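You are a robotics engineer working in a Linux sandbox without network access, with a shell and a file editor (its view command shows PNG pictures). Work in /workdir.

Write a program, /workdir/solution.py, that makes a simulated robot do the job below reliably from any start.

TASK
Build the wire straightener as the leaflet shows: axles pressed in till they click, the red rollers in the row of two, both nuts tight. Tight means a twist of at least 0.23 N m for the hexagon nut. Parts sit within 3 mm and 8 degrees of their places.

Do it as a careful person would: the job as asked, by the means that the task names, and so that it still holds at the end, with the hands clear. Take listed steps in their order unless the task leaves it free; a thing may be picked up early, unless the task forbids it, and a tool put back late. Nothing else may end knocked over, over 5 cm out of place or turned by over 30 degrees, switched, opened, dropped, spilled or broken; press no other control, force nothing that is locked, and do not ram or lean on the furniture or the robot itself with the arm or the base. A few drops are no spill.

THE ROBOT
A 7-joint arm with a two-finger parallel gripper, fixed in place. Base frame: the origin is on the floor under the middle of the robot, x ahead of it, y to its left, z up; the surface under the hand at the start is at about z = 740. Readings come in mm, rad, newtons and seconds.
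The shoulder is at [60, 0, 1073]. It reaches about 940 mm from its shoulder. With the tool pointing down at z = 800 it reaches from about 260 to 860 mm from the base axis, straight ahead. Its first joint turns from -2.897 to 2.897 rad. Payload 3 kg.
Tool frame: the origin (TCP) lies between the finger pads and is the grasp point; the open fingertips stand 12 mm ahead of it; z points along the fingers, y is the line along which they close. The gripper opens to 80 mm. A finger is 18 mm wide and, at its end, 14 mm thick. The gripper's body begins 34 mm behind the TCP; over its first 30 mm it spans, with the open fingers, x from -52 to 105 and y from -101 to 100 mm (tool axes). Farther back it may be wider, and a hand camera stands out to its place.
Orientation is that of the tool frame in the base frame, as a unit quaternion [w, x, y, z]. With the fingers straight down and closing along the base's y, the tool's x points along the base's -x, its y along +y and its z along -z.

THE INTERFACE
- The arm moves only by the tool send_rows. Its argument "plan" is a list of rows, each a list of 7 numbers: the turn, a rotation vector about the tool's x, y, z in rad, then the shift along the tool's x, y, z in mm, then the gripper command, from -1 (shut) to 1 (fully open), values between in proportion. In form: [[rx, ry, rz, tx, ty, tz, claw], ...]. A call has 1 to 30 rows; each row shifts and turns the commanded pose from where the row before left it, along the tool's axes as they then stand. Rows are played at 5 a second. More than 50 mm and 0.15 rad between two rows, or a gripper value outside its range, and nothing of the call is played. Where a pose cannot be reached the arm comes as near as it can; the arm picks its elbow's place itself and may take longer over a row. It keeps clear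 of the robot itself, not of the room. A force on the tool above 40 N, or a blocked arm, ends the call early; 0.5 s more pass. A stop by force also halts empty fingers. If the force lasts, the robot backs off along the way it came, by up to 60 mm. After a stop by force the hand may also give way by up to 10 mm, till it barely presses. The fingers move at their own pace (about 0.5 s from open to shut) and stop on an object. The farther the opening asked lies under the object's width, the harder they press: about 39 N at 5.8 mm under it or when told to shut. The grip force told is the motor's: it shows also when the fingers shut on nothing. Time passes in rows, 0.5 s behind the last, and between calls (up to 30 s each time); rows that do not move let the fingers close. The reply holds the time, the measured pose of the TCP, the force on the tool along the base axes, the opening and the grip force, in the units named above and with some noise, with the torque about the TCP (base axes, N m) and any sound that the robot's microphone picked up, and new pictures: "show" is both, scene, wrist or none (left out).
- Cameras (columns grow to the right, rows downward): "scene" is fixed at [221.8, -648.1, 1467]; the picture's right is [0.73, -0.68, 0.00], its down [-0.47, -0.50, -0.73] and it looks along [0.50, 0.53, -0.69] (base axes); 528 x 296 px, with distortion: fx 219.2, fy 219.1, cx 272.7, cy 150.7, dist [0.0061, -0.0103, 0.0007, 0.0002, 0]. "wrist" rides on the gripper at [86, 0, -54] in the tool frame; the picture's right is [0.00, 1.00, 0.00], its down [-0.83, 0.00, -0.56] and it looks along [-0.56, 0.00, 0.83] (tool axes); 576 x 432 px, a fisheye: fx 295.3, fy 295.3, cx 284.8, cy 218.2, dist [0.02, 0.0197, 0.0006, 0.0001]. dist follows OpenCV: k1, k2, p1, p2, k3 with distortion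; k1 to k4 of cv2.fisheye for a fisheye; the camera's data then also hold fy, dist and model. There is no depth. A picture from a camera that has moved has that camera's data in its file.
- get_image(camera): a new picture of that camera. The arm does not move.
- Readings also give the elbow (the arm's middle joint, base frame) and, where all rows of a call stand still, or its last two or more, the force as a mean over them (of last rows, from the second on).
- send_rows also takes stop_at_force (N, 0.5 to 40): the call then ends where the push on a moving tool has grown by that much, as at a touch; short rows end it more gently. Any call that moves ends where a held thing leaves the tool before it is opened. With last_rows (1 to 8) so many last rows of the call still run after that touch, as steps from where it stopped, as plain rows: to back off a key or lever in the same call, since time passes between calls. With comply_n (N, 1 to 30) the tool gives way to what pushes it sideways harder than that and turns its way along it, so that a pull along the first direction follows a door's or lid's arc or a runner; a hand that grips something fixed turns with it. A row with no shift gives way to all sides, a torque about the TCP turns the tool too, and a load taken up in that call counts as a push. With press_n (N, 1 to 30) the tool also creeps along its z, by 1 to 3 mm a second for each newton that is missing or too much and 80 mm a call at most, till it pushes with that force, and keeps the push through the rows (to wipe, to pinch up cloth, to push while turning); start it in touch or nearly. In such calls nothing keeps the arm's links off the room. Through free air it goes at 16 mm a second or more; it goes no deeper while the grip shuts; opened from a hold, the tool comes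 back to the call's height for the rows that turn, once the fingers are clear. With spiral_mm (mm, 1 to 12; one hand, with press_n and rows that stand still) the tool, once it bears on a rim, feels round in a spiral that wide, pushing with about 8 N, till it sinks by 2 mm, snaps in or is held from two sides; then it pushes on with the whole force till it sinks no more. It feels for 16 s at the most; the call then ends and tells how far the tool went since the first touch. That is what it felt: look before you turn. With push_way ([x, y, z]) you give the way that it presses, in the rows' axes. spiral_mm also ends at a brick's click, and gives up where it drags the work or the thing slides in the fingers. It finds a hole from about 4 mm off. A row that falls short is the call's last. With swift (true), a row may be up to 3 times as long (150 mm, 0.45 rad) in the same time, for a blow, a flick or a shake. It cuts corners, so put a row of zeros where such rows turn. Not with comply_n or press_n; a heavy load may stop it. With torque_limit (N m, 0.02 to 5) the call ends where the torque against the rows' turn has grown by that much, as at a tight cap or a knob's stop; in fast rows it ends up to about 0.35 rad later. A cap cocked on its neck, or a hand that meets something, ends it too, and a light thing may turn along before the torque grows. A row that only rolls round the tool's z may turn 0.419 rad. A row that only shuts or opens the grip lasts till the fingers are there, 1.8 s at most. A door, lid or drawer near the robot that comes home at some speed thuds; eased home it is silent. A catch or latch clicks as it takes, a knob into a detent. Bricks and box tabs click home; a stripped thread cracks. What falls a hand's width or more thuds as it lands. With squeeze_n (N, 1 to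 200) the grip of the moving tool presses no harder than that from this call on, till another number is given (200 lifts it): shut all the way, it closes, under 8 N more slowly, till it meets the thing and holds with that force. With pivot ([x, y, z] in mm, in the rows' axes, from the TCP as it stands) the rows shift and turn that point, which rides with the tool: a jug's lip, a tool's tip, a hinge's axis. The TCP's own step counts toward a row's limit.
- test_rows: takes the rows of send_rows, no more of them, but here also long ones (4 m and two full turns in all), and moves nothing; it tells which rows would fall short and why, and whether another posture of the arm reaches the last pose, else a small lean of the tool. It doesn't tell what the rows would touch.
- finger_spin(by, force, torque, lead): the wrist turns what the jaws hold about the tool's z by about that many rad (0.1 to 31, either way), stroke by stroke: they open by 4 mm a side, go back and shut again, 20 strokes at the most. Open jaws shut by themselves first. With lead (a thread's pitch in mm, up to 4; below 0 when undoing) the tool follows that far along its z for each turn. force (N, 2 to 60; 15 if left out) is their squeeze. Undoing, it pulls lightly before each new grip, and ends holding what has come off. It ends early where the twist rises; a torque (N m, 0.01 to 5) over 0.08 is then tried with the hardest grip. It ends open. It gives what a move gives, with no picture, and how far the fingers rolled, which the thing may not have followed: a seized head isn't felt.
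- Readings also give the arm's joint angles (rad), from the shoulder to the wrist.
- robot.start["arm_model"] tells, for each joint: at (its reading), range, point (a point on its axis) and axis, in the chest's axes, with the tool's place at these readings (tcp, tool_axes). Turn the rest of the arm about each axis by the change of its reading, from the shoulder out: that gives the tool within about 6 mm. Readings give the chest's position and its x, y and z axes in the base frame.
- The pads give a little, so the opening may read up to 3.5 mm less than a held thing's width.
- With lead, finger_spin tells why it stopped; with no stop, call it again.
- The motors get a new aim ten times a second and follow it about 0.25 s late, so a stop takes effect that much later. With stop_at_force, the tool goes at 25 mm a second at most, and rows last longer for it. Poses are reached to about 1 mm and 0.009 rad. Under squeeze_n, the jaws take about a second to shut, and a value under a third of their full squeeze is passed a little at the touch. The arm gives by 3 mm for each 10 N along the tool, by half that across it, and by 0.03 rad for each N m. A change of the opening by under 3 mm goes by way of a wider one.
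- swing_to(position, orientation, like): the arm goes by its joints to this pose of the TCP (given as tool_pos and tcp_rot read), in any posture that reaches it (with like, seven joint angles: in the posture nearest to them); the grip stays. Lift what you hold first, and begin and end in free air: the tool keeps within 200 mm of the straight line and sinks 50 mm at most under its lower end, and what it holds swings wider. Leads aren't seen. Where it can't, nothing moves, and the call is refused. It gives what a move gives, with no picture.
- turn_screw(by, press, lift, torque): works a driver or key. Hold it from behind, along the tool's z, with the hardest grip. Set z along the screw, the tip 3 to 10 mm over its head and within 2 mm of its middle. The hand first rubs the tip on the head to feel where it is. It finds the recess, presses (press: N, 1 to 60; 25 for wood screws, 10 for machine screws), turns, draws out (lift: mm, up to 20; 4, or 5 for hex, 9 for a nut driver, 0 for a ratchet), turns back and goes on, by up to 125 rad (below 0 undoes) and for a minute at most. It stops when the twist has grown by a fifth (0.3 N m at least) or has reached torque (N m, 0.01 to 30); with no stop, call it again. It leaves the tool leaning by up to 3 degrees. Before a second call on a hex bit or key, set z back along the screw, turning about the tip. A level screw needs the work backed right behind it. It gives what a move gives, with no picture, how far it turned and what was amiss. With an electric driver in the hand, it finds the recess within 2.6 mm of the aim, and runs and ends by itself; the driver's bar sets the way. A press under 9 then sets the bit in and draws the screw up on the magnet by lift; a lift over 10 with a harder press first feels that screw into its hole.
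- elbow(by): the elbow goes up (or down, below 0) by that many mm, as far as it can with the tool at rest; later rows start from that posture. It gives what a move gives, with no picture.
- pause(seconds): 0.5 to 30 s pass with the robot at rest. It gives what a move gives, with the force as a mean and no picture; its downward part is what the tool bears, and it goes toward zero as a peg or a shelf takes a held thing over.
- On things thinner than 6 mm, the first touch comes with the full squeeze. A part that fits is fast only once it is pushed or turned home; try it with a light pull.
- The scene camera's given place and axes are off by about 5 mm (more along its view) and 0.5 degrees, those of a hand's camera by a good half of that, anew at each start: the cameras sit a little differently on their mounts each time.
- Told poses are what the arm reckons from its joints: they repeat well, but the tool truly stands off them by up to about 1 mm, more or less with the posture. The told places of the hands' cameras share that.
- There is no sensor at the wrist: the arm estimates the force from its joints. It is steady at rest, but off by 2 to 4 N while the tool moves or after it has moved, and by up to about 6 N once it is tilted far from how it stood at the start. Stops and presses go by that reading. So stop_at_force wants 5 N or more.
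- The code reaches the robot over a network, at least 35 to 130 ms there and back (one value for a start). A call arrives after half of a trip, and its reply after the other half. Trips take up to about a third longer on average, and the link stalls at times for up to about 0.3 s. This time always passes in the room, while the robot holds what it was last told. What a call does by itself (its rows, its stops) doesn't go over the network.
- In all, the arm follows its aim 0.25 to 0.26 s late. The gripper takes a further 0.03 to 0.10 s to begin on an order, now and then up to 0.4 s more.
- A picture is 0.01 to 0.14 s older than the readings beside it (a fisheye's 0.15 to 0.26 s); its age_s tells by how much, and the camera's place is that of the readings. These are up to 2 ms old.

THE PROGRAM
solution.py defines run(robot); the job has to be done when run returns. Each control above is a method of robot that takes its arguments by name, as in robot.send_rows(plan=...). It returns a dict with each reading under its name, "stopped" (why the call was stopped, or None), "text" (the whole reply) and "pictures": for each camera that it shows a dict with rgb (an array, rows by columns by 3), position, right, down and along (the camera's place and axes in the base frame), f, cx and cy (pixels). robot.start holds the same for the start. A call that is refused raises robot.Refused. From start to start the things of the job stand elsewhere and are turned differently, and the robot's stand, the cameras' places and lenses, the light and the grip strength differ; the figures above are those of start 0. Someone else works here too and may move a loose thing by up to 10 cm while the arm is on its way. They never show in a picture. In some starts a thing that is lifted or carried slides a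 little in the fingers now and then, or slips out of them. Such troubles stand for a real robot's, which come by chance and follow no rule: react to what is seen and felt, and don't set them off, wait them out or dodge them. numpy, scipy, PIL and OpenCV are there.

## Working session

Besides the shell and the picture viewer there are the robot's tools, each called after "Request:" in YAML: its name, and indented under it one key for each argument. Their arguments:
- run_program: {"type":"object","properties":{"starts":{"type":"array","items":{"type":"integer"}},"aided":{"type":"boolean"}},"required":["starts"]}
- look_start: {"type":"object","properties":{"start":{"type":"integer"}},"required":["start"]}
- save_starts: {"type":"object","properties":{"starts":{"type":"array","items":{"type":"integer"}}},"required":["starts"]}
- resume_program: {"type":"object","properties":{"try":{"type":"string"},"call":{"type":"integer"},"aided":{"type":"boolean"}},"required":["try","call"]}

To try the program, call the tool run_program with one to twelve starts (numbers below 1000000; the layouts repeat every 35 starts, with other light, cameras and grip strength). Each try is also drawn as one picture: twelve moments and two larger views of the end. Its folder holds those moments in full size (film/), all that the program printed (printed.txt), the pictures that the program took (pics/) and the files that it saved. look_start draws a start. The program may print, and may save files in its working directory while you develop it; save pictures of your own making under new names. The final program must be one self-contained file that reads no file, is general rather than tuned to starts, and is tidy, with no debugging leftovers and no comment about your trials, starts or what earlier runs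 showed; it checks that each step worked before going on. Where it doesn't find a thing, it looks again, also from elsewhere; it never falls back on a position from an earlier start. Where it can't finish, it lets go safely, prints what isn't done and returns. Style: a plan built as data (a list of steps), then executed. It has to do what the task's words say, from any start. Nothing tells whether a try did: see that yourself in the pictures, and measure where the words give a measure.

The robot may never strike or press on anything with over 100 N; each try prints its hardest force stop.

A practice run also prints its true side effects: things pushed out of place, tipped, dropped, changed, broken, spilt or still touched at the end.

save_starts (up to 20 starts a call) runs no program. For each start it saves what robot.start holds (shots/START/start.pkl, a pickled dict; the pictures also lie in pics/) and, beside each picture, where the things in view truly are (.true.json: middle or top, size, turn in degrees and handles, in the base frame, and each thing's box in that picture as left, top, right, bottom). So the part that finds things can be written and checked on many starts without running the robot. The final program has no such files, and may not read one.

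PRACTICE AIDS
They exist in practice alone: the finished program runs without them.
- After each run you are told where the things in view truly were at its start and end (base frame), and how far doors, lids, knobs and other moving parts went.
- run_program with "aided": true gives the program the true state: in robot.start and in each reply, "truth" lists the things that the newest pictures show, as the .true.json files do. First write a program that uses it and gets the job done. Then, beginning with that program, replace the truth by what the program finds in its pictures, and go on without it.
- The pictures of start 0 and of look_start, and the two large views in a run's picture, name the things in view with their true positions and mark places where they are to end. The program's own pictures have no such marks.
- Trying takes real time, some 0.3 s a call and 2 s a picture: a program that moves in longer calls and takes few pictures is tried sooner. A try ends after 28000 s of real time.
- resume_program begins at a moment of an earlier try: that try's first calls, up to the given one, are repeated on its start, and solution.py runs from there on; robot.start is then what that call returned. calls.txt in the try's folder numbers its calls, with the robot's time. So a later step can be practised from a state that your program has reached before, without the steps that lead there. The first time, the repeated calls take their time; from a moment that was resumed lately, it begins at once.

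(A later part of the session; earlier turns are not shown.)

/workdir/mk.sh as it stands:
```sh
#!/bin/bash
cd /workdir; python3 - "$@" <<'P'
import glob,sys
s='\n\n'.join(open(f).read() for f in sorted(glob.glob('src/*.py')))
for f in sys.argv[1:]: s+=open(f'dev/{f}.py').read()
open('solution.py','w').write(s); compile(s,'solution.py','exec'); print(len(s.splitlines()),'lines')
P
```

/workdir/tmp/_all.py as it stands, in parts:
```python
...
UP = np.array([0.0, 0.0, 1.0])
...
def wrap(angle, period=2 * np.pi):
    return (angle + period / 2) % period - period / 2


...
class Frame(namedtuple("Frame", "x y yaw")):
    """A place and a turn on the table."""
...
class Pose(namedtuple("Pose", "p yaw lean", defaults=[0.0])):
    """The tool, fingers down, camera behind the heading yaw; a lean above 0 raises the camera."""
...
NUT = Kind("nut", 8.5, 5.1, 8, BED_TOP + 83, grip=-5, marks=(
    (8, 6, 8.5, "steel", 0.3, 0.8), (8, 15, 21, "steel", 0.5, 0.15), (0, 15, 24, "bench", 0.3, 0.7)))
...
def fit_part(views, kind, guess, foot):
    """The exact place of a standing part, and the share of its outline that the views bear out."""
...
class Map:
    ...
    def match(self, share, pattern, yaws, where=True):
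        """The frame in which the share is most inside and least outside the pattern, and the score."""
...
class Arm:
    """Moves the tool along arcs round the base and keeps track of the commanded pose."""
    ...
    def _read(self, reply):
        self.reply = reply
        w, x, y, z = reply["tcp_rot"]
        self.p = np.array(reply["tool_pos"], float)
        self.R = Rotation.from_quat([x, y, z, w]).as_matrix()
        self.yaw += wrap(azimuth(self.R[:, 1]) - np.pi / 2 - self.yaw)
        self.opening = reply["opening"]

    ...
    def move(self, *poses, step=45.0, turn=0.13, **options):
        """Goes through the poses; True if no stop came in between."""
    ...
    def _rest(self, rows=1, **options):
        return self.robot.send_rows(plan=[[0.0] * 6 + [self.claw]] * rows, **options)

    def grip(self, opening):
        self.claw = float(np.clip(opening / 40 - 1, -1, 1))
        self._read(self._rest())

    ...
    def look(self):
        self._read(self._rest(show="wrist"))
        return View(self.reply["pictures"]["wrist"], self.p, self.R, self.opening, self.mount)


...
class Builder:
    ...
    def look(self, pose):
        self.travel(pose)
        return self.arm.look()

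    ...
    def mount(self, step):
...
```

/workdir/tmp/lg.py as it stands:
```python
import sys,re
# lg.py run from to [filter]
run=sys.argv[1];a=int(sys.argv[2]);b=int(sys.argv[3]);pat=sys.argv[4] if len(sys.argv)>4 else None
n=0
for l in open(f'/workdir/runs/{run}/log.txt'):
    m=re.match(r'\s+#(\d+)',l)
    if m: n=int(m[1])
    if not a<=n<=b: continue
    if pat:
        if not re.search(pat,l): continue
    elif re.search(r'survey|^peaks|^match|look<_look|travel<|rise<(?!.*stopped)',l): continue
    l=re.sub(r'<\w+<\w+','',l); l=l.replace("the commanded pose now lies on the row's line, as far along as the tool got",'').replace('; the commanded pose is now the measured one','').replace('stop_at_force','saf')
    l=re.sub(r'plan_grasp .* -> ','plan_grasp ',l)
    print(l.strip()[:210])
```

Request:
run_program:
  starts: [1,3,4,5,6,7]

```text
start 1: the program crashed; ended at 263 s after 203 calls; force stops 0; side effects: none; picture: runs/016_start1/film.png
truly, at the start (base frame, mm): straightener bed middle [405.0, 480.0, 800.0], turned -51.0 degrees; bronze liner middle [293.0, 753.0, 778.0], turned 137.0 degrees; silver grooved roller middle [592.0, 351.0, 776.0], turned -95.0 degrees; bronze liner middle [110.0, 560.0, 778.0], turned -10.0 degrees; silver grooved roller middle [552.0, 251.0, 776.0], turned -132.0 degrees; bronze liner middle [110.0, 676.0, 778.0], turned -10.0 degrees; silver grooved roller middle [632.0, 191.0, 776.0], turned 50.0 degrees; bronze liner middle [199.0, 522.0, 778.0], turned -139.0 degrees; red grooved roller middle [732.0, 109.0, 776.0], turned 27.0 degrees; bronze liner middle [175.0, 463.0, 778.0], turned -37.0 degrees; red grooved roller middle [718.0, 231.0, 776.0], turned -173.0 degrees; black spacer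 tube middle [90.0, 752.0, 778.0], turned -27.0 degrees; black spacer tube middle [193.0, 608.0, 778.0], turned -66.0 degrees; top plate middle [309.0, 337.0, 754.0], turned -39.0 degrees; roller axle middle [173.0, 794.0, 794.0], turned -45.0 degrees; roller axle middle [202.0, 764.0, 794.0], turned -45.0 degrees
truly, at the end (base frame, mm): straightener bed middle [405.0, 480.0, 800.0], turned -51.0 degrees; bronze liner middle [293.0, 753.0, 778.0], turned 137.0 degrees; silver grooved roller middle [592.0, 351.0, 776.0], turned -95.0 degrees; bronze liner middle [110.0, 560.0, 778.0], turned -10.0 degrees; silver grooved roller middle [552.0, 251.0, 776.0], turned -132.0 degrees; bronze liner middle [110.0, 676.0, 778.0], turned -10.0 degrees; silver grooved roller middle [632.0, 191.0, 776.0], turned 50.0 degrees; bronze liner middle [377.0, 560.0, 796.0], turned -93.0 degrees; red grooved roller middle [732.0, 109.0, 776.0], turned 27.0 degrees; bronze liner middle [174.0, 462.0, 778.0], turned -36.0 degrees; red grooved roller middle [718.0, 231.0, 776.0], turned -173.0 degrees; black spacer tube middle [90.0, 752.0, 778.0], turned -27.0 degrees; black spacer tube middle [193.0, 608.0, 778.0], turned -66.0 degrees; top plate middle [309.0, 337.0, 754.0], turned -39.0 degrees; roller axle middle [408.0, 430.0, 795.0], turned -107.0 degrees; roller axle middle [377.0, 560.0, 795.0], turned -134.0 degrees
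bronze liner: the part has left the fingers
Traceback (most recent call last):
  File "solution.py", line 981, in run
    builder.carry_out(step)
    ~~~~~~~~~~~~~~~~~^^^^^^
  File "solution.py", line 1034, in w
    r = old(*a, **k)
  File "solution.py", line 961, in carry_out
    self.pick([part for part in self.scene.loose if part.kind is step.kind])
    ~~~~~~~~~^^^^^^^^^^^^^^^^^^^^^^^^^^^^^^^^^^^^^^^^^^^^^^^^^^^^^^^^^^^^^^^
  File "solution.py", line 1034, in w
    r = old(*a, **k)
  File "solution.py", line 872, in pick
    self.rise(CARRY)
    ~~~~~~~~~^^^^^^^
  File "solution.py", line 753, in rise
    self.go(self.arm.aim.at(z), step=30)
    ~~~~~~~^^^^^^^^^^^^^^^^^^^^^^^^^^^^^
  File "solution.py", line 749, in go
    raise Setback("the part has left the fingers")
<run_path>.Setback: the part has left the fingers

During handling of the above exception, another exception occurred:

Traceback (most recent call last):
  File "solution.py", line 988, in run
    builder.recover()
    ~~~~~~~~~~~~~~~^^
  File "solution.py", line 972, in recover
    self.survey()
    ~~~~~~~~~~~^^
  File "solution.py", line 806, in survey
    self.rise(HIGH)
    ~~~~~~~~~^^^^^^
  File "solution.py", line 753, in rise
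    self.go(self.arm.aim.at(z), step=30)
    ~~~~~~~^^^^^^^^^^^^^^^^^^^^^^^^^^^^^
  File "solution.py", line 747, in go
    raise Setback(self.arm.reply["stopped"])
<run_path>.Setback: stopped in row 2: the held thing left the tool; the commanded pose is now the measured one

start 3: the program ran to its end; ended at 1404 s after 599 calls; force stops 0; side effects: none; picture: runs/016_start3/film.png
truly, at the start (base frame, mm): straightener bed middle [515.0, -10.0, 800.0], turned -90.0 degrees; bronze liner middle [605.0, -71.0, 778.0], turned -178.0 degrees; silver grooved roller middle [595.0, -232.0, 776.0], turned -55.0 degrees; bronze liner middle [494.0, 187.0, 778.0], turned -147.0 degrees; silver grooved roller middle [511.0, -203.0, 776.0], turned 101.0 degrees; bronze liner middle [432.0, 187.0, 778.0], turned -176.0 degrees; silver grooved roller middle [564.0, -398.0, 776.0], turned -121.0 degrees; bronze liner middle [482.0, 410.0, 778.0], turned -147.0 degrees; red grooved roller middle [558.0, -482.0, 776.0], turned 24.0 degrees; bronze liner middle [686.0, 362.0, 778.0], turned 86.0 degrees; red grooved roller middle [477.0, -292.0, 776.0], turned -70.0 degrees; black spacer tube middle [331.0, 310.0, 778.0], turned -114.0 degrees; black spacer tube middle [415.0, 252.0, 778.0], turned -173.0 degrees; top plate middle [357.0, -1.0, 754.0], turned -88.0 degrees; roller axle middle [593.0, 367.0, 794.0], turned -93.0 degrees; roller axle middle [591.0, 325.0, 794.0], turned -93.0 degrees
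truly, at the end (base frame, mm): straightener bed middle [515.0, -10.0, 800.0], turned -90.0 degrees; silver grooved roller middle [544.0, -9.0, 797.0], turned 50.0 degrees; silver grooved roller middle [543.0, -90.0, 797.0], turned 86.0 degrees; silver grooved roller middle [544.0, 71.0, 797.0], turned -1.0 degrees; red grooved roller middle [485.0, 31.0, 797.0], turned 159.0 degrees; red grooved roller middle [485.0, -50.0, 797.0], turned -100.0 degrees; black spacer tube middle [515.0, -138.0, 796.0], turned 81.0 degrees; top plate middle [515.0, -10.0, 849.0], turned -90.0 degrees; roller axle middle [544.0, 70.0, 795.0], turned 177.0 degrees; roller axle middle [544.0, -10.0, 795.0], turned -153.0 degrees; roller axle middle [544.0, -90.0, 795.0], turned -122.0 degrees; roller axle middle [486.0, 30.0, 795.0], turned -137.0 degrees; roller axle middle [486.0, -50.0, 795.0], turned -122.0 degrees; hexagon nut middle [515.0, 118.0, 845.0], turned 141.0 degrees; hexagon nut middle [515.0, -138.0, 845.0], turned 130.0 degrees; straightener leaflet middle [770.0, -21.0, 873.0], turned -86.0 degrees
nut: the fingers did not close on the nut

start 4: the program crashed; ended at 278 s after 211 calls; force stops 0; side effects: none; picture: runs/016_start4/film.png
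truly, at the start (base frame, mm): straightener bed middle [406.0, 386.0, 800.0], turned -43.0 degrees; bronze liner middle [137.0, 835.0, 778.0], turned 87.0 degrees; silver grooved roller middle [559.0, 237.0, 776.0], turned 144.0 degrees; bronze liner middle [380.0, 573.0, 778.0], turned 119.0 degrees; silver grooved roller middle [810.0, 157.0, 776.0], turned 89.0 degrees; bronze liner middle [108.0, 729.0, 778.0], turned -36.0 degrees; silver grooved roller middle [748.0, 86.0, 776.0], turned -82.0 degrees; bronze liner middle [282.0, 782.0, 778.0], turned 160.0 degrees; red grooved roller middle [716.0, 329.0, 776.0], turned 63.0 degrees; bronze liner middle [85.0, 408.0, 778.0], turned 175.0 degrees; red grooved roller middle [597.0, 124.0, 776.0], turned 128.0 degrees; black spacer tube middle [160.0, 456.0, 778.0], turned 78.0 degrees; black spacer tube middle [165.0, 524.0, 778.0], turned -73.0 degrees; top plate middle [268.0, 295.0, 754.0], turned -58.0 degrees; roller axle middle [181.0, 710.0, 794.0], turned -45.0 degrees; roller axle middle [211.0, 680.0, 794.0], turned -45.0 degrees
truly, at the end (base frame, mm): straightener bed middle [406.0, 386.0, 800.0], turned -43.0 degrees; bronze liner middle [137.0, 835.0, 778.0], turned 87.0 degrees; silver grooved roller middle [559.0, 237.0, 776.0], turned 144.0 degrees; bronze liner middle [380.0, 573.0, 778.0], turned 119.0 degrees; silver grooved roller middle [810.0, 157.0, 776.0], turned 89.0 degrees; bronze liner middle [107.0, 729.0, 778.0], turned -33.0 degrees; silver grooved roller middle [748.0, 86.0, 776.0], turned -82.0 degrees; bronze liner middle [282.0, 782.0, 778.0], turned 160.0 degrees; red grooved roller middle [716.0, 329.0, 776.0], turned 63.0 degrees; bronze liner middle [367.0,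 462.0, 796.0], turned 40.0 degrees; red grooved roller middle [597.0, 124.0, 776.0], turned 128.0 degrees; black spacer tube middle [160.0, 456.0, 778.0], turned 78.0 degrees; black spacer tube middle [165.0, 524.0, 778.0], turned -73.0 degrees; top plate middle [268.0, 295.0, 754.0], turned -58.0 degrees; roller axle middle [426.0, 407.0, 795.0], turned -104.0 degrees; roller axle middle [485.0, 353.0, 795.0], turned -74.0 degrees
bronze liner: stopped in row 6: the held thing left the tool; th
Traceback (most recent call last):
  File "solution.py", line 981, in run
    builder.carry_out(step)
    ~~~~~~~~~~~~~~~~~^^^^^^
  File "solution.py", line 1034, in w
    r = old(*a, **k)
  File "solution.py", line 961, in carry_out
    self.pick([part for part in self.scene.loose if part.kind is step.kind])
    ~~~~~~~~~^^^^^^^^^^^^^^^^^^^^^^^^^^^^^^^^^^^^^^^^^^^^^^^^^^^^^^^^^^^^^^^
  File "solution.py", line 1034, in w
    r = old(*a, **k)
  File "solution.py", line 872, in pick
    self.rise(CARRY)
    ~~~~~~~~~^^^^^^^
  File "solution.py", line 753, in rise
    self.go(self.arm.aim.at(z), step=30)
    ~~~~~~~^^^^^^^^^^^^^^^^^^^^^^^^^^^^^
  File "solution.py", line 747, in go
    raise Setback(self.arm.reply["stopped"])
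<run_path>.Setback: stopped in row 6: the held thing left the tool; the commanded pose is now the measured one

During handling of the above exception, another exception occurred:

Traceback (most recent call last):
  File "solution.py", line 988, in run
    builder.recover()
    ~~~~~~~~~~~~~~~^^
  File "solution.py", line 972, in recover
    self.survey()
    ~~~~~~~~~~~^^
  File "solution.py", line 806, in survey
    self.rise(HIGH)
    ~~~~~~~~~^^^^^^
  File "solution.py", line 753, in rise
    self.go(self.arm.aim.at(z), step=30)
    ~~~~~~~^^^^^^^^^^^^^^^^^^^^^^^^^^^^^
  File "solution.py", line 747, in go
    raise Setback(self.arm.reply["stopped"])
<run_path>.Setback: stopped in row 1: the held thing left the tool; the commanded pose is now the measured one

start 5: the program ran to its end; ended at 1556 s after 716 calls; force stops 0; side effects: none; picture: runs/016_start5/film.png
truly, at the start (base frame, mm): straightener bed middle [602.0, -71.0, 800.0], turned -90.0 degrees; bronze liner middle [437.0, 134.0, 778.0], turned 164.0 degrees; silver grooved roller middle [519.0, -344.0, 776.0], turned -95.0 degrees; bronze liner middle [772.0, 279.0, 778.0], turned -78.0 degrees; silver grooved roller middle [615.0, -292.0, 776.0], turned -36.0 degrees; bronze liner middle [486.0, 265.0, 778.0], turned -36.0 degrees; silver grooved roller middle [699.0, -456.0, 776.0], turned 19.0 degrees; bronze liner middle [542.0, 337.0, 778.0], turned 107.0 degrees; red grooved roller middle [703.0, -321.0, 776.0], turned -163.0 degrees; bronze liner middle [657.0, 136.0, 778.0], turned -99.0 degrees; red grooved roller middle [602.0, -510.0, 776.0], turned 85.0 degrees; black spacer tube middle [500.0, -27.0, 778.0], turned 100.0 degrees; black spacer tube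 middle [707.0, 66.0, 778.0], turned -160.0 degrees; top plate middle [426.0, -52.0, 754.0], turned 92.0 degrees; roller axle middle [671.0, 369.0, 794.0], turned -82.0 degrees; roller axle middle [677.0, 327.0, 794.0], turned -82.0 degrees
truly, at the end (base frame, mm): straightener bed middle [602.0, -71.0, 800.0], turned -90.0 degrees; silver grooved roller middle [631.0, -72.0, 797.0], turned 25.0 degrees; silver grooved roller middle [631.0, 9.0, 797.0], turned 75.0 degrees; silver grooved roller middle [631.0, -150.0, 797.0], turned -12.0 degrees; red grooved roller middle [574.0, -111.0, 797.0], turned 137.0 degrees; red grooved roller middle [573.0, -31.0, 797.0], turned -140.0 degrees; black spacer tube middle [602.0, -199.0, 796.0], turned 155.0 degrees; top plate middle [602.0, -71.0, 849.0], turned -90.0 degrees; roller axle middle [631.0, 9.0, 795.0], turned 173.0 degrees; roller axle middle [631.0, -71.0, 795.0], turned -143.0 degrees; roller axle middle [631.0, -151.0, 795.0], turned -113.0 degrees; roller axle middle [573.0, -31.0, 795.0], turned -142.0 degrees; roller axle middle [573.0, -111.0, 795.0], turned -113.0 degrees; hexagon nut middle [602.0, -199.0, 845.0], turned -148.0 degrees; hexagon nut middle [602.0, 57.0, 845.0], turned -163.0 degrees; bench spanner middle [445.0, -400.0, 757.0], turned -89.0 degrees
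silver roller: the fingers did not close on the silver roller
silver roller: stopped in row 6: the held thing left the tool; th
nut: stopped in row 8: the held thing left the tool; th

start 6: the program ran to its end; ended at 1464 s after 603 calls; force stops 0; side effects: none; picture: runs/016_start6/film.png
truly, at the start (base frame, mm): straightener bed middle [489.0, 269.0, 800.0], turned 135.0 degrees; bronze liner middle [233.0, 356.0, 778.0], turned 44.0 degrees; silver grooved roller middle [744.0, 88.0, 776.0], turned 65.0 degrees; bronze liner middle [272.0, 692.0, 778.0], turned 127.0 degrees; silver grooved roller middle [913.0, 17.0, 776.0], turned -28.0 degrees; bronze liner middle [206.0, 418.0, 778.0], turned 38.0 degrees; silver grooved roller middle [643.0, 265.0, 776.0], turned 136.0 degrees; bronze liner middle [582.0, 335.0, 778.0], turned 179.0 degrees; red grooved roller middle [828.0, 207.0, 776.0], turned 87.0 degrees; bronze liner middle [479.0, 459.0, 778.0], turned 165.0 degrees; red grooved roller middle [912.0, 152.0, 776.0], turned -127.0 degrees; black spacer tube middle [218.0, 516.0, 778.0], turned 152.0 degrees; black spacer tube middle [554.0, 381.0, 778.0], turned 39.0 degrees; top plate middle [356.0, 218.0, 754.0], turned -41.0 degrees; roller axle middle [281.0, 585.0, 794.0], turned -40.0 degrees; roller axle middle [314.0, 558.0, 794.0], turned -40.0 degrees
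truly, at the end (base frame, mm): straightener bed middle [488.0, 269.0, 800.0], turned 135.0 degrees; silver grooved roller middle [523.0, 192.0, 797.0], turned 5.0 degrees; silver grooved roller middle [913.0, 17.0, 776.0], turned -28.0 degrees; bronze liner middle [411.0, 305.0, 796.0], turned -82.0 degrees; silver grooved roller middle [468.0, 249.0, 797.0], turned 62.0 degrees; red grooved roller middle [537.0, 260.0, 797.0], turned 27.0 degrees; red grooved roller middle [912.0, 152.0, 776.0], turned -127.0 degrees; black spacer tube middle [398.0, 361.0, 796.0], turned 84.0 degrees; top plate middle [489.0, 269.0, 849.0], turned 135.0 degrees; roller axle middle [524.0, 192.0, 795.0], turned -130.0 degrees; roller axle middle [412.0, 306.0, 795.0], turned -70.0 degrees; roller axle middle [537.0, 261.0, 795.0], turned -85.0 degrees; roller axle middle [481.0, 318.0, 795.0], turned -71.0 degrees; roller axle middle [468.0, 249.0, 795.0], turned -130.0 degrees; hexagon nut middle [399.0, 360.0, 845.0], turned 62.0 degrees; hexagon nut middle [578.0, 178.0, 845.0], turned 153.0 degrees
red roller: no part of that kind is within reach
silver roller: the silver roller is no longer where it was
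silver roller: the silver roller is no longer where it was
silver roller: the silver roller is no longer where it was

start 7: the program ran to its end; ended at 1502 s after 658 calls; force stops 0; side effects: none; picture: runs/016_start7/film.png
truly, at the start (base frame, mm): straightener bed middle [513.0, 428.0, 800.0], turned -45.0 degrees; bronze liner middle [323.0, 598.0, 778.0], turned 88.0 degrees; silver grooved roller middle [761.0, 319.0, 776.0], turned -148.0 degrees; bronze liner middle [525.0, 579.0, 778.0], turned -113.0 degrees; silver grooved roller middle [656.0, 160.0, 776.0], turned 73.0 degrees; bronze liner middle [426.0, 783.0, 778.0], turned -66.0 degrees; silver grooved roller middle [672.0, 284.0, 776.0], turned 9.0 degrees; bronze liner middle [249.0, 700.0, 778.0], turned -23.0 degrees; red grooved roller middle [885.0, 171.0, 776.0], turned -108.0 degrees; bronze liner middle [148.0, 547.0, 778.0], turned -40.0 degrees; red grooved roller middle [741.0, 197.0, 776.0], turned -63.0 degrees; black spacer tube middle [309.0, 464.0, 778.0], turned -163.0 degrees; black spacer tube middle [260.0, 363.0, 778.0], turned 35.0 degrees; top plate middle [419.0, 309.0, 754.0], turned -46.0 degrees; roller axle middle [305.0, 764.0, 794.0], turned -53.0 degrees; roller axle middle [330.0, 731.0, 794.0], turned -53.0 degrees
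truly, at the end (base frame, mm): straightener bed middle [513.0, 428.0, 800.0], turned -45.0 degrees; silver grooved roller middle [476.0, 505.0, 797.0], turned -58.0 degrees; silver grooved roller middle [533.0, 449.0, 797.0], turned -26.0 degrees; bronze liner middle [520.0, 379.0, 796.0], turned 24.0 degrees; silver grooved roller middle [589.0, 391.0, 797.0], turned -36.0 degrees; red grooved roller middle [12.0, 660.0, 766.0], turned -122.0 degrees; red grooved roller middle [463.0, 435.0, 797.0], turned 56.0 degrees; black spacer tube middle [422.0, 519.0, 796.0], turned 5.0 degrees; top plate middle [513.0, 428.0, 849.0], turned -45.0 degrees; roller axle middle [520.0, 379.0, 795.0], turned -97.0 degrees; roller axle middle [476.0, 505.0, 795.0], turned -142.0 degrees; roller axle middle [533.0, 448.0, 795.0], turned -113.0 degrees; roller axle middle [590.0, 392.0, 795.0], turned -83.0 degrees; roller axle middle [464.0, 435.0, 795.0], turned -52.0 degrees; hexagon nut middle [603.0, 337.0, 845.0], turned 97.0 degrees; hexagon nut middle [422.0, 518.0, 845.0], turned 59.0 degrees
red roller: stopped in row 7: the held thing left the tool; th
red roller: no part of that kind is within reach
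silver roller: stopped in row 6: the held thing left the tool; th
```

```bash
cd /workdir; for s in 1 3 4 5 6 7; do ls -l --time-style=full-iso runs/016_start$s/{solution.py,log.txt} | awk '{printf $7" "}'; echo; done | cut -c1-60; for s in 1 3 4 5 6 7; do echo == $s; grep -E -B1 "thud|left the tool|left the fingers" runs/016_start$s/log.txt | grep -v -E "^--|SETBACK" | sed 's/; the commanded.*//' | cut -c1-170; done; python3 tmp/lg.py 016_start3 545 700
```

```text
12:09:28.751068998 12:03:15.829710763 
13:00:34.619104081 12:02:52.098009820 
12:09:56.219083039 12:03:18.295070777 
13:04:02.674153777 12:02:52.299693061 
13:00:58.389611622 12:02:52.352247389 
13:02:29.405726566 12:02:52.570764095 
== 1
  #202 t262.6 rise<pick<carry_out n6  p[174.8, 463.4, 975.8] F[1.8, -1.9, -1.0] Mz0.03 o0.0 
  #203 t263.4 rise<survey<recover n3  p[174.7, 464.2, 977.6] F[2.6, -0.6, 1.5] Mz0.09 o0.0 stopped in row 2: the held thing left the tool
== 3
== 4
  #209 t274.6 look<_look<pick n1  p[107.9, 728.9, 800.0] F[-0.4, -2.8, 0.5] Mz0.09 o20.9 
  #210 t276.9 rise<pick<carry_out n6  p[107.3, 728.5, 974.7] F[0.9, -0.7, 1.8] Mz0.15 o0.0 stopped in row 6: the held thing left the tool
  #211 t277.6 rise<survey<recover n3  p[107.4, 728.6, 975.0] F[-0.1, 1.1, 1.2] Mz0.0 o0.0 stopped in row 1: the held thing left the tool
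== 5
  #457 t596.7 look<_look<pick n1  p[627.8, -360.1, 795.3] F[2.0, -2.3, -1.4] Mz-0.09 o51.4 
  #458 t598.6 rise<pick<carry_out n6  p[627.9, -362.1, 955.7] F[0.2, -0.9, -0.2] Mz0.08 o0.0 stopped in row 6: the held thing left the tool
  #633 t1138.1 look<_look<pick n1  p[762.3, -182.2, 754.4] F[1.0, -0.5, 0.0] Mz-0.01 o16.6 
  #634 t1140.5 rise<pick<carry_out n8  p[763.1, -181.8, 963.6] F[0.7, -2.0, 0.1] Mz-0.08 o0.0 stopped in row 8: the held thing left the tool
== 6
== 7
seat_pose [ [red roller [40.0, -29.0]]] -> Pose([520.9, 378.3, 816.9],-0.79,0.00) 
  #425 t577.6 travel<look<mount n18  p[327.6, 484.5, 975.0] F[0.4, 1.3, -0.6] Mz0.11 o0.0 heard: thud ; stopped in row 7: the held thing left the tool
  #459 t626.6 look<_look<pick n1  p[656.7, 160.0, 796.2] F[-0.2, 0.9, 0.0] Mz0.18 o51.5 
  #460 t629.2 rise<pick<carry_out n6  p[656.9, 159.6, 975.1] F[0.0, 0.8, 0.1] Mz0.15 o0.0 heard: thud ; stopped in row 6: the held thing left the tool
read [ [V544 V546 V548 V550 V552 V554 V556 V558 V560 V562]] -> None [nut@(467.6,-224.4,0.0)](588.6,284.6,87.1)
plan_grasp [nut@(467.6,-224.4,0.0) Pose([467.6, -224.4, 753.2],1.05,0.00)]
#566 t1044.8 inspect n2  p[467.7, -224.2, 900.2] F[1.5, -0.7, -0.6] Mz0.03 o80.0
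fit_part [[V565 V567] nut (468.1,-223.9,0.0) 740.00] -> [(467.9,-224.2,1.4) 1.00]
plan_grasp [nut@(467.9,-224.2,1.4) Pose([467.9, -224.2, 753.2],1.07,0.00)]
#569 t1047.0 grip n1  p[468.0, -224.1, 899.8] F[1.6, -0.2, -1.2] Mz0.01 o34.7
#570 t1047.8 pick n1  p[468.6, -223.8, 899.5] F[0.5, -0.5, -0.3] Mz0.08 o34.7
#571 t1049.8 pick n7  p[468.2, -224.3, 775.3] F[-0.8, -0.3, -1.5] Mz0.01 o34.7
#572 t1051.3 pick n3 {'saf': 9} p[469.0, -223.7, 753.1] F[2.0, -0.8, -0.8] Mz-0.05 o34.7
#573 t1052.4 grip n1  p[469.0, -223.7, 753.0] F[1.4, -0.3, -1.1] Mz-0.05 o16.6
pick [ [nut@(467.9,-224.2,1.4)]] -> None Hold(nut,[0.94, 0.0, 13.0],0.000,1.047)
seat_pose [ [nut [128.0, 0.0]]] -> Pose([516.0, -137.6, 854.0],-0.26,0.00)
check_bed [ V578] -> True (514.2,-9.4,270.0)
#579 t1060.6 mount n1  p[515.4, -137.7, 885.0] F[0.8, -1.7, -1.0] Mz0.01 o16.6
#580 t1061.4 mount n1  p[515.2, -137.6, 876.9] F[0.5, -0.7, -0.3] Mz0.14 o16.6
#581 t1062.7 mount n3 {'saf': 8} p[515.6, -137.6, 865.9] F[0.5, 0.3, -0.1] Mz0.09 o16.6
#582 t1121.5 screw_down n0 {'by': 31, 'lead': 1.5, 'torque': 0.35, 'force': 15} p[515.1, -137.7, 862.2] F[0.3, -0.2, 0.5] Mz-0.03 o27.4 fingers rolled: 17.628 ; strokes: 7
#583 t1122.3 screw_down n1  p[515.1, -137.7, 862.2] F[0.6, 0.0, 0.4] Mz-0.02 o27.4
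#584 t1189.4 screw_down n0 {'by': 31, 'lead': 1.5, 'torque': 0.35, 'force': 15} p[515.3, -137.5, 859.0] F[0.0, -0.7, 0.7] Mz0.07 o26.5 fingers rolled: 18.85 ; strokes: 7
#585 t1190.2 screw_down n1  p[515.7, -137.5, 857.7] F[0.0, -0.4, 0.1] Mz-0.07 o26.5
#586 t1256.0 screw_down n0 {'by': 31, 'lead': 1.5, 'torque': 0.35, 'force': 15} p[515.2, -137.5, 857.5] F[0.2, -0.4, -0.6] Mz0.05 o26.7 fingers rolled: 16.232 ; strokes: 6
#587 t1256.8 screw_down n1  p[514.9, -137.9, 853.9] F[0.2, -0.9, -0.8] Mz0.05 o26.7
#588 t1325.2 screw_down n0 {'by': 31, 'lead': 1.5, 'torque': 0.35, 'force': 15} p[515.2, -138.3, 853.7] F[0.7, -0.2, -0.8] Mz-0.13 o30.8 fingers rolled: 11.013 ; strokes: 8
#589 t1326.0 screw_down n1  p[515.7, -137.7, 853.8] F[-0.8, -1.5, -1.4] Mz0.06 o30.8
#590 t1388.3 screw_down n0 {'by': 31, 'lead': 1.5, 'torque': 0.35, 'force': 15} p[514.9, -137.8, 853.7] F[0.4, 0.0, -1.2] Mz0.05 o28.1 fingers rolled: 16.93 ; strokes: 6
#591 t1389.1 screw_down n1  p[514.9, -137.8, 853.7] F[0.4, 0.0, -1.3] Mz0.07 o28.1
#592 t1390.0 screw_down n1  p[514.9, -137.8, 853.7] F[0.4, 0.2, -1.1] Mz0.09 o28.1
#593 t1391.0 grip n1  p[514.9, -137.8, 853.7] F[0.7, -0.4, -1.3] Mz0.24 o17.7
#594 t1398.0 screw_down n30 {'torque_limit': 0.45} p[515.3, -137.7, 855.1] F[-1.6, -3.0, 2.7] Mz-0.2 o17.7
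#596 t1400.4 grip n1  p[515.4, -137.7, 855.0] F[0.7, -1.4, -0.1] Mz-0.01 o28.8
carry_out [ [nut [128.0, 0.0]]] -> None
```

```bash
cd /workdir && cat > tmp/seats.py <<'P'
import sys,re
for r in sys.argv[1:]:
    out=[];seat=None
    for l in open(f'/workdir/runs/{r}/log.txt'):
        m=re.match(r'seat_pose \[ \[(.*) \[.*-> Pose\(\[(.*), (.*), (.*)\],',l)
        if m: seat=(m[1],*map(float,m.groups()[1:])); sp='';snap=''
        if seat and 'spiral' in l: sp='S'
        if seat and 'snap' in l: snap='!'
        m=re.match(r"\s+#(\d+).*press<mount.*'press_n': (10|22)} p\[(.*?), (.*?), (.*?)\] F",l)
        if m: out.append(f'{seat[0][:3]}#{m[1]}:{float(m[5])-seat[3]:+.1f}{sp}{snap}')
    print(r,' '.join(out))
P
python3 tmp/seats.py 016_start{1,3,4,5,6,7}; for s in 3 5 6 7; do grep -E "screw_down" runs/016_start$s/log.txt | grep -E "by|torque_limit" | sed -E 's/<[a-z_<]*//; s/\{.by.*15\}//' | cut -c1-250; echo; done
```

```text
016_start1 axl#57:-1.0S! axl#82:-1.4! axl#107:-1.0! axl#132:-1.0! axl#159:-1.4S! bro#184:+0.1
016_start3 axl#57:-0.9! axl#82:-0.8! axl#107:-1.0! axl#132:-1.0! axl#157:-0.8! bro#182:-0.4 bro#207:-0.1 bro#232:-0.1 bro#257:-0.2 bro#283:-0.1 spa#308:+0.1 spa#333:-0.1 red#358:+0.0 red#383:+0.0 sil#408:-0.2 sil#433:+0.2 sil#458:-0.3 top#485:-0.5
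016_start4 axl#59:-1.1S! axl#86:-0.8S! axl#111:-1.0! axl#138:-0.7S! axl#165:-0.8S! bro#192:+0.1S
016_start5 axl#55:-2.8! axl#80:-1.1! axl#107:-0.7S! axl#134:-1.4S! axl#159:-0.9! bro#184:-0.1 bro#209:-0.1 bro#234:-0.4 bro#259:+0.0 bro#305:-0.3 spa#330:-0.2 spa#355:-0.4 red#380:+0.0 red#405:+0.1 sil#501:+0.0 sil#526:-0.1 sil#551:+0.0 top#580:-1.3S
016_start6 axl#55:-0.9! axl#80:-1.2! axl#105:-3.0! axl#130:-1.2! axl#155:-2.2! bro#180:+0.2 bro#205:+0.0 bro#230:+0.1 bro#255:-0.1 bro#282:-0.3 spa#307:+0.1 spa#332:-0.3 red#357:-0.3 sil#388:-0.2 sil#413:-0.1 top#524:-1.0
016_start7 axl#57:-0.7! axl#82:-0.7! axl#107:-2.5! axl#134:-1.0S! axl#159:-1.8! bro#184:+0.1 bro#209:+0.1 bro#234:-0.1 bro#259:-0.3 bro#305:+0.2 spa#330:+0.0 spa#355:+0.0 red#381:-0.1 sil#502:-0.2 sil#527:+0.0 sil#552:-0.1 top#579:+0.1
  #510 t759.3 screw_down n0  p[515.1, 117.9, 861.3] F[0.1, -0.7, -1.2] Mz0.02 o27.6 fingers rolled: 17.279 ; strokes: 7
  #512 t827.5 screw_down n0  p[515.0, 118.9, 856.7] F[-0.8, -1.3, -0.6] Mz-0.12 o26.5 fingers rolled: 19.024 ; strokes: 7
  #514 t889.5 screw_down n0  p[514.8, 117.7, 854.8] F[1.2, -1.1, -1.9] Mz-0.07 o26.9 fingers rolled: 15.708 ; strokes: 6
  #516 t949.4 screw_down n0  p[514.5, 118.6, 854.0] F[0.7, 0.0, -0.8] Mz0.01 o30.8 fingers rolled: 15.708 ; strokes: 6
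  #518 t973.9 screw_down n0  p[514.5, 118.2, 853.4] F[1.4, -1.6, -0.7] Mz-0.09 o30.6 fingers rolled: 1.239 ; strokes: 3 ; stopped: it turns too hard, or the strokes slip, at about 0.24 N m
  #522 t983.3 screw_down n30 {'torque_limit': 0.45} p[514.7, 118.3, 855.0] F[0.5, -2.0, 2.5] Mz0.17 o16.3 
  #523 t984.1 screw_down n1 {'torque_limit': 0.45} p[514.8, 118.3, 855.0] F[-0.4, -2.7, 2.2] Mz0.15 o16.3 
  #582 t1121.5 screw_down n0  p[515.1, -137.7, 862.2] F[0.3, -0.2, 0.5] Mz-0.03 o27.4 fingers rolled: 17.628 ; strokes: 7
  #584 t1189.4 screw_down n0  p[515.3, -137.5, 859.0] F[0.0, -0.7, 0.7] Mz0.07 o26.5 fingers rolled: 18.85 ; strokes: 7
  #586 t1256.0 screw_down n0  p[515.2, -137.5, 857.5] F[0.2, -0.4, -0.6] Mz0.05 o26.7 fingers rolled: 16.232 ; strokes: 6
  #588 t1325.2 screw_down n0  p[515.2, -138.3, 853.7] F[0.7, -0.2, -0.8] Mz-0.13 o30.8 fingers rolled: 11.013 ; strokes: 8
  #590 t1388.3 screw_down n0  p[514.9, -137.8, 853.7] F[0.4, 0.0, -1.2] Mz0.05 o28.1 fingers rolled: 16.93 ; strokes: 6
  #594 t1398.0 screw_down n30 {'torque_limit': 0.45} p[515.3, -137.7, 855.1] F[-1.6, -3.0, 2.7] Mz-0.2 o17.7 

  #605 t882.9 screw_down n0  p[602.0, 57.2, 862.6] F[1.4, -0.5, 0.2] Mz-0.19 o27.3 fingers rolled: 20.246 ; strokes: 7
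  #607 t952.6 screw_down n0  p[602.1, 57.4, 856.5] F[0.9, -1.6, 0.3] Mz0.14 o27.3 fingers rolled: 18.85 ; strokes: 7
  #609 t988.1 screw_down n0  p[602.4, 56.9, 855.1] F[-0.2, 0.3, -0.5] Mz0.02 o29.4 fingers rolled: 3.491 ; strokes: 4 ; stopped: it turns too hard, or the strokes slip, at about 0.32 N m
  #611 t1048.7 screw_down n0  p[602.1, 57.0, 854.1] F[1.7, -1.4, -2.0] Mz-0.18 o28.6 fingers rolled: 14.661 ; strokes: 7
  #613 t1109.9 screw_down n0  p[603.5, 56.8, 854.6] F[0.4, -2.5, 0.8] Mz-0.02 o28.1 fingers rolled: 15.708 ; strokes: 6
  #617 t1120.3 screw_down n30 {'torque_limit': 0.45} p[601.9, 55.2, 855.4] F[2.8, 10.3, -4.6] Mz-0.04 o18.5 
  #698 t1287.1 screw_down n0  p[601.7, -199.5, 861.2] F[1.7, -0.9, 0.2] Mz-0.06 o27.5 fingers rolled: 17.279 ; strokes: 7
  #700 t1356.0 screw_down n0  p[601.8, -199.5, 855.9] F[1.6, -1.7, -0.1] Mz-0.03 o26.5 fingers rolled: 18.85 ; strokes: 7
  #702 t1405.1 screw_down n0  p[601.9, -199.8, 855.2] F[1.7, 0.3, -0.3] Mz-0.1 o26.9 fingers rolled: 7.976 ; strokes: 5 ; stopped: the twist at the wrist rose to the torque asked for
  #704 t1472.1 screw_down n0  p[601.4, -199.5, 854.8] F[-0.4, -0.4, -0.9] Mz0.05 o27.9 fingers rolled: 16.406 ; strokes: 6
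  #706 t1539.0 screw_down n0  p[601.8, -199.0, 853.5] F[0.4, -2.1, -0.2] Mz-0.16 o29.0 fingers rolled: 15.708 ; strokes: 6
  #710 t1550.1 screw_down n30 {'torque_limit': 0.45} p[600.9, -200.3, 853.7] F[7.6, 1.5, -5.1] Mz0.24 o18.3 
  #711 t1550.9 screw_down n1 {'torque_limit': 0.45} p[600.8, -200.4, 853.7] F[8.2, 2.8, -5.1] Mz0.16 o18.3 

  #550 t813.4 screw_down n0  p[578.8, 177.8, 861.4] F[-0.4, 0.8, 0.5] Mz0.01 o27.6 fingers rolled: 20.246 ; strokes: 7
  #552 t881.1 screw_down n0  p[578.9, 177.6, 856.2] F[0.7, -0.4, -0.9] Mz-0.01 o27.4 fingers rolled: 18.675 ; strokes: 7
  #554 t941.4 screw_down n0  p[579.1, 177.4, 854.4] F[-0.5, 1.0, -0.6] Mz-0.03 o28.3 fingers rolled: 15.708 ; strokes: 6
  #556 t1010.4 screw_down n0  p[577.8, 178.0, 853.3] F[-2.1, 1.2, 0.0] Mz0.02 o28.5 fingers rolled: 14.155 ; strokes: 7 ; stopped: the twist at the wrist rose to the torque asked for
  #558 t1078.5 screw_down n0  p[578.7, 176.3, 854.8] F[-1.4, 0.8, -1.2] Mz0.07 o28.5 fingers rolled: 16.581 ; strokes: 6
  #562 t1082.6 screw_down n30 {'torque_limit': 0.45} p[579.1, 176.8, 853.7] F[-1.1, 0.8, 0.2] Mz0.17 o16.8 stopped in row 4: the torque grew by the amount asked; the commanded pose is now the measured one
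  #586 t1177.2 screw_down n0  p[398.9, 360.3, 862.7] F[-1.0, 0.8, -0.3] Mz-0.02 o27.6 fingers rolled: 20.071 ; strokes: 7
  #588 t1252.1 screw_down n0  p[398.9, 360.2, 855.0] F[-1.1, 1.0, -1.2] Mz0.04 o26.9 fingers rolled: 18.151 ; strokes: 8 ; stopped: it turns too hard, or the strokes slip, at about 0.21 N m
  #590 t1320.6 screw_down n0  p[398.4, 360.7, 855.2] F[-0.1, 0.2, -0.6] Mz0.05 o29.7 fingers rolled: 16.057 ; strokes: 6
  #592 t1394.0 screw_down n0  p[398.3, 360.0, 853.2] F[-1.0, -0.3, -0.6] Mz-0.03 o27.6 fingers rolled: 11.572 ; strokes: 8 ; stopped: the twist at the wrist rose to the torque asked for
  #594 t1446.7 screw_down n0  p[398.8, 359.9, 855.1] F[-0.7, 0.3, -0.8] Mz0.12 o28.5 fingers rolled: 11.729 ; strokes: 6 ; stopped: it turns too hard, or the strokes slip, at about 0.34 N m
  #598 t1458.9 screw_down n30 {'torque_limit': 0.45} p[398.8, 360.4, 854.0] F[-0.5, 0.6, -0.6] Mz0.02 o18.2 

  #604 t884.1 screw_down n0  p[423.6, 517.6, 865.3] F[-0.5, 1.8, -1.0] Mz0.32 o27.5 fingers rolled: 18.151 ; strokes: 7
  #606 t953.4 screw_down n0  p[423.4, 518.2, 859.3] F[-1.0, 1.3, 0.7] Mz0.15 o26.5 fingers rolled: 18.675 ; strokes: 7
  #608 t1019.1 screw_down n0  p[423.0, 518.7, 856.2] F[0.1, 2.5, 0.2] Mz0.04 o27.0 fingers rolled: 15.708 ; strokes: 6
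  #610 t1085.3 screw_down n0  p[423.3, 516.6, 854.3] F[-0.2, 1.4, 0.4] Mz0.15 o29.2 fingers rolled: 15.708 ; strokes: 6
  #612 t1153.0 screw_down n0  p[422.7, 517.9, 854.5] F[0.0, 2.1, 0.6] Mz0.02 o29.2 fingers rolled: 15.708 ; strokes: 6
  #616 t1161.2 screw_down n30 {'torque_limit': 0.45} p[422.1, 518.0, 854.7] F[-0.6, 2.7, 0.9] Mz0.28 o16.8 stopped in row 19: the torque grew by the amount asked; the commanded pose is now the measured one
  #640 t1246.5 screw_down n0  p[604.0, 337.7, 863.5] F[0.6, 2.0, 0.1] Mz0.12 o27.5 fingers rolled: 17.977 ; strokes: 7
  #642 t1315.4 screw_down n0  p[604.1, 338.0, 859.8] F[-1.0, 1.2, 0.4] Mz0.07 o27.5 fingers rolled: 18.85 ; strokes: 7
  #644 t1365.0 screw_down n0  p[604.6, 336.4, 857.1] F[-0.9, 0.4, -0.8] Mz0.12 o27.0 fingers rolled: 7.976 ; strokes: 5 ; stopped: it turns too hard, or the strokes slip, at about 0.32 N m
  #646 t1414.5 screw_down n0  p[604.7, 336.9, 856.3] F[-0.2, 1.0, 0.7] Mz0.11 o28.0 fingers rolled: 8.587 ; strokes: 5 ; stopped: the twist at the wrist rose to the torque asked for
  #648 t1483.0 screw_down n0  p[604.5, 337.2, 856.2] F[0.4, 1.5, -1.1] Mz0.17 o29.8 fingers rolled: 17.279 ; strokes: 7
  #652 t1495.5 screw_down n30 {'torque_limit': 0.45} p[602.2, 337.9, 855.2] F[-4.0, -0.5, -0.1] Mz0.34 o18.0 
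  #653 t1496.4 screw_down n1 {'torque_limit': 0.45} p[602.2, 337.9, 855.2] F[-0.9, -1.5, 0.3] Mz0.36 o18.0 
```

```bash
cd /workdir && cat runs/014_start0/printed.txt | cut -c1-250; tail -5 runs/014_start0/calls.txt; grep -c . runs/01[0-4]_start0/calls.txt; grep -n finger_spin runs/01[0-4]_start0/calls.txt; grep -rh "mean" runs/0*/printed.txt | head -3 | cut -c1-600; cat dev/e9.py; cat dev/base.py | head -80
```

```text
0 0 0 far 865.62 near 356.25
0 1.5 0 far 865.62 near 356.25
0 0 -0.25 far 912.5 near 368.75
0 0 -0.5 far 943.75 near 393.75
0 3.1 0.25 far 912.5 near 387.5
0 3.1 0.5 far 943.75 near 400.0
0 0 0.4 far 771.88 near 250.0
0 0 0.8 far 685.94 near 206.25
0 3.1 0.8 far 959.38 near 512.5
0 0 -0.8 far 959.38 near 512.5
1.4 0 0 far 810.94 near 300.0
1.4 1.5 0 far 810.94 near 300.0
1.4 0 -0.25 far 857.81 near 325.0
1.4 0 -0.5 far 889.06 near 393.75
1.4 3.1 0.25 far 857.81 near 325.0
1.4 3.1 0.5 far 889.06 near 343.75
1.4 0 0.4 far 725.0 near 225.0
1.4 0 0.8 far 639.06 near 231.25
1.4 3.1 0.8 far 912.5 near 325.0
1.4 0 -0.8 far 912.5 near 481.25
380 -2.99 4.1
560 -2.93 4.49
750 -2.65 4.22
273 18.6 s test_rows
274 18.6 s test_rows
275 18.7 s test_rows
276 18.7 s test_rows
277 18.8 s test_rows
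runs/010_start0/calls.txt:77
runs/011_start0/calls.txt:43
runs/013_start0/calls.txt:4
runs/014_start0/calls.txt:277
runs/010_start0/calls.txt:46:46 47.6 s finger_spin
runs/010_start0/calls.txt:48:48 49.7 s finger_spin
runs/010_start0/calls.txt:50:50 51.8 s finger_spin
runs/010_start0/calls.txt:52:52 54.0 s finger_spin
runs/010_start0/calls.txt:54:54 56.1 s finger_spin
runs/011_start0/calls.txt:35:35 96.5 s finger_spin
runs/011_start0/calls.txt:37:37 166.2 s finger_spin
runs/011_start0/calls.txt:39:39 200.9 s finger_spin
runs/011_start0/calls.txt:41:41 269.3 s finger_spin
shut | time_s: 6.0 ; tool_pos: [594.5, 288.8, 834.0] ; wrist_force: [0.7, -0.6, 0.9] ; mean force: [0.7, -0.64, 1.12] ; moment: [-0.1, 0.1, -0.06] ; opening: 11.5 ; finger_force: 38.9 | stopped None
above | time_s: 14.1 ; tool_pos: [548.1, -10.0, 853.1] ; wrist_force: [1.4, 0.2, 0.5] ; mean force: [1.42, 0.34, 0.5] ; moment: [0.0, 0.37, -0.04] ; opening: 11.5 ; finger_force: 39.0 | stopped None
still | time_s: 17.0 ; tool_pos: [548.1, -10.0, 835.4] ; wrist_force: [2.9, 2.7, 1.0] ; mean force: [2.61, 2.3, 1.31] ; moment: [-0.13, 0.12, 0.13] ; opening: 11.5 ; finger_force: 39.1 | stopped None

def run(robot):
    arm = Arm(robot)
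    arm.move(Pose(np.array([550., 0, 960]), 0.0))
    def test(*poses):
        rows, _ = arm._rows(poses, 120, 0.4)
        return robot.test_rows(plan=rows)
    def ok(p, yaw, lean):
        r = test(Pose(at_height(p, 930), yaw, lean), Pose(np.array(p, float), yaw, lean))
        return 'would fall short' not in r
    def bisect(f, good, bad, n=6):
        for _ in range(n):
            m = (good + bad) / 2
            if f(m): good = m
            else: bad = m
        return round(good, 2)
    for az in (0, 1.4):
        for tw, lean in ((0, 0), (1.5, 0), (0, -.25), (0, -.5), (3.1, .25), (3.1, .5), (0, .4), (0, .8), (3.1, .8), (0, -.8)):
            P = lambda r, z: heading(az) * r + UP * z
            print(az, tw, lean, 'far', bisect(lambda r: ok(P(r, 805), az + tw, lean), 600, 1100), 'near', bisect(lambda r: ok(P(r, 755), az + tw, lean), 600, 200))
    for r in (380, 560, 750):
        print(r, bisect(lambda t: ok([r, 0, 800], t, 0), -1, -3.2), bisect(lambda t: ok([r, 0, 800], t, 0), 2.5, 5))
import numpy as np, cv2, pickle
from scipy.spatial.transform import Rotation as Rot

def quat_R(q): return Rot.from_quat([q[1],q[2],q[3],q[0]]).as_matrix()
def R_quat(R):
    q=Rot.from_matrix(R).as_quat(); return [float(q[3]),float(q[0]),float(q[1]),float(q[2])]
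def down(yaw, pitch=0.0, roll=0.0):
    return Rot.from_euler('z',yaw).as_matrix()@np.diag([-1.,1.,-1.])@Rot.from_euler('y',pitch).as_matrix()@Rot.from_euler('x',roll).as_matrix()
class Arm:
    def __init__(s,robot):
        s.r=robot; s.last=robot.start; s.claw=1.0; s.shots=[]
        s.p=np.array(s.last['tool_pos'],float); s.R=quat_R(s.last['tcp_rot'])
    def take(s,rep):
        if 'tool_pos' in rep: s.last=rep
        for k,v in (rep.get('pictures') or {}).items():
            s.shots.append(dict(v,cam=k,tool_pos=s.last['tool_pos'],tcp_rot=s.last['tcp_rot'],opening=s.last['opening'],truth=rep.get('truth')))
        return rep
    def sync(s):
        s.p=np.array(s.last['tool_pos'],float); s.R=quat_R(s.last['tcp_rot'])
    def rows(s,p,R,step=45,turn=0.14,claw=None):
        if claw is not None: s.claw=claw
        p=np.array(p,float); rv=Rot.from_matrix(s.R.T@R).as_rotvec()
        n=max(1,int(np.ceil(max(np.linalg.norm(p-s.p)/step,np.linalg.norm(rv)/turn))))
        out=[];d=(p-s.p)/n;Rc=s.R.copy()
        for i in range(n):
            out.append([*map(float,rv/n),*map(float,Rc.T@d),float(s.claw)])
            Rc=Rc@Rot.from_rotvec(rv/n).as_matrix()
        s.p=p;s.R=R
        return out
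    def go(s,p,R=None,step=45,claw=None,sync=True,**kw):
        if sync: s.sync()
        rows=s.rows(p,s.R if R is None else R,step,claw=claw)
        while len(rows)>30:
            s.take(s.r.send_rows(plan=rows[:30]));rows=rows[30:]
        rep=s.take(s.r.send_rows(plan=rows,**kw))
        return rep
    def send(s,rows,**kw):
        return s.take(s.r.send_rows(plan=rows,**kw))
    def pic(s,cam='wrist'):
        return s.take(s.r.get_image(camera=cam))
    def save(s): pickle.dump(s.shots,open('shots.pkl','wb'))
```

```bash
cd /workdir && tail -12 runs/011_start0/calls.txt; tail -14 runs/011_start0/printed.txt | cut -c1-330
cat > dev/n1.py <<'P'

def run(robot):
    arm = Arm(robot)
    c = arm.p.copy(); c[2] = 854.0
    print(arm.p, arm.yaw, robot.start['joint angles'])
    def mz(n=10):
        rs = [arm._rest() for _ in range(n)]
        arm._read(rs[-1])
        return np.mean([r['moment'][2] for r in rs]), np.std([r['moment'][2] for r in rs]), rs[-1]['wrist_force'], rs[-1]['finger_force']
    def nut():
        v = arm.look()
        f, s = fit_part([v], NUT, Frame(c[0], c[1], 0), 841)
        print('nut', np.round(f[:2], 1), round(np.degrees(wrap(f.yaw, np.pi / 3)), 1), round(s, 2))
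        return f
    arm.grip(32)
    for stroke in range(3):
        arm.move(Pose(c + 25 * UP, 0.5))
        f = nut()
        yaw = 0.5 + wrap(f.yaw - 0.5, np.pi / 3)
        arm.move(Pose(c + 25 * UP, yaw), Pose(c - stroke * 0.5 * UP, yaw), step=10)
        print('open', mz())
        arm.grip(0)
        print('shut', arm.opening, arm.p, mz())
        for k in range(1, 10):
            arm.move(arm.aim._replace(yaw=yaw - 0.05 * k))
            m = mz(8)
            print(k, round(yaw - arm.yaw, 3), arm.opening, round(m[0], 2), round(m[1], 2), m[2:])
        arm.look()
        arm.grip(32)
    arm.move(Pose(c + 25 * UP, 0.5))
    nut()
P
./mk.sh n1
```

```text
32 32.4 s send_rows
33 34.2 s send_rows
34 35.1 s send_rows
35 96.5 s finger_spin
36 96.6 s get_image
37 166.2 s finger_spin
38 166.2 s get_image
39 200.9 s finger_spin
40 201.0 s get_image
41 269.3 s finger_spin
42 269.4 s get_image
43 273.9 s send_rows
-1 [-0.3, -1.7, -0.2] [0.0, 0.0, 1.0, 0.0]
-1 [0.0, 0.0, 0.0] [0.0, 0.0, 1.0, 0.0]
2 [0.2, 1.8, 0.2] [0.0, 0.0, 1.0, 0.0]
-2 [0.0, -2.1, -0.3] [0.0, 0.0, 1.0, 0.0]
down | time_s: 23.1 ; tool_pos: [626.1, -110.9, 753.1] ; wrist_force: [1.7, -0.7, 1.5] ; moment: [0.07, 0.12, 0.11] ; opening: 41.0 ; finger_force: 0.0
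shut | time_s: 24.1 ; tool_pos: [626.2, -111.0, 753.1] ; wrist_force: [0.6, -0.1, 1.0] ; mean force: [1.04, -0.14, 0.98] ; moment: [0.0, 0.06, 0.02] ; opening: 16.3 ; finger_force: 38.8
lift | time_s: 26.3 ; tool_pos: [624.4, -111.6, 949.7] ; wrist_force: [0.9, 1.2, 0.9] ; moment: [-0.12, 0.19, -0.09] ; opening: 16.3 ; finger_force: 38.6
above | time_s: 32.4 ; tool_pos: [518.3, -137.7, 882.3] ; wrist_force: [0.8, 0.9, 0.6] ; mean force: [1.18, 0.96, 0.47] ; moment: [-0.14, 0.03, -0.1] ; opening: 16.3 ; finger_force: 39.1
touch | time_s: 34.2 ; tool_pos: [518.6, -137.7, 865.6] ; wrist_force: [0.7, 0.5, 0.7] ; moment: [-0.1, 0.0, 0.07] ; opening: 16.3 ; finger_force: 39.5
still | time_s: 35.1 ; tool_pos: [518.6, -137.7, 865.8] ; wrist_force: [-0.1, 0.1, 0.5] ; mean force: [0.14, 0.27, 0.5] ; moment: [-0.07, -0.06, 0.04] ; opening: 16.3 ; finger_force: 38.8
spin | time_s: 96.5 ; tool_pos: [518.5, -138.2, 862.3] ; wrist_force: [1.2, 0.3, 0.7] ; mean force: [1.24, 0.33, 0.68] ; moment: [-0.01, 0.14, -0.19] ; opening: 27.5 ; finger_force: 0.1 ; fingers rolled: 18.5 ; strokes: 7
spin | time_s: 166.2 ; tool_pos: [518.4, -138.0, 857.5] ; wrist_force: [0.5, -1.3, 1.6] ; mean force: [0.83, -0.57, 1.39] ; moment: [-0.13, 0.07, -0.12] ; opening: 26.5 ; finger_force: 0.2 ; fingers rolled: 18.85 ; strokes: 7
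spin | time_s: 200.9 ; tool_pos: [518.0, -137.9, 856.6] ; wrist_force: [1.3, 0.7, 0.8] ; mean force: [1.56, 0.6, 0.58] ; moment: [-0.19, -0.06, -0.11] ; opening: 27.1 ; finger_force: 0.1 ; fingers rolled: 3.875 ; strokes: 4 ; stopped: the twist at the wrist rose to the torque asked for
spin | time_s: 269.3 ; tool_pos: [518.2, -138.3, 856.5] ; wrist_force: [1.5, 0.2, 1.2] ; mean force: [0.87, 0.1, 1.34] ; moment: [-0.14, 0.13, 0.05] ; opening: 27.5 ; finger_force: 0.1 ; fingers rolled: 17.977 ; strokes: 7
1022 lines
```

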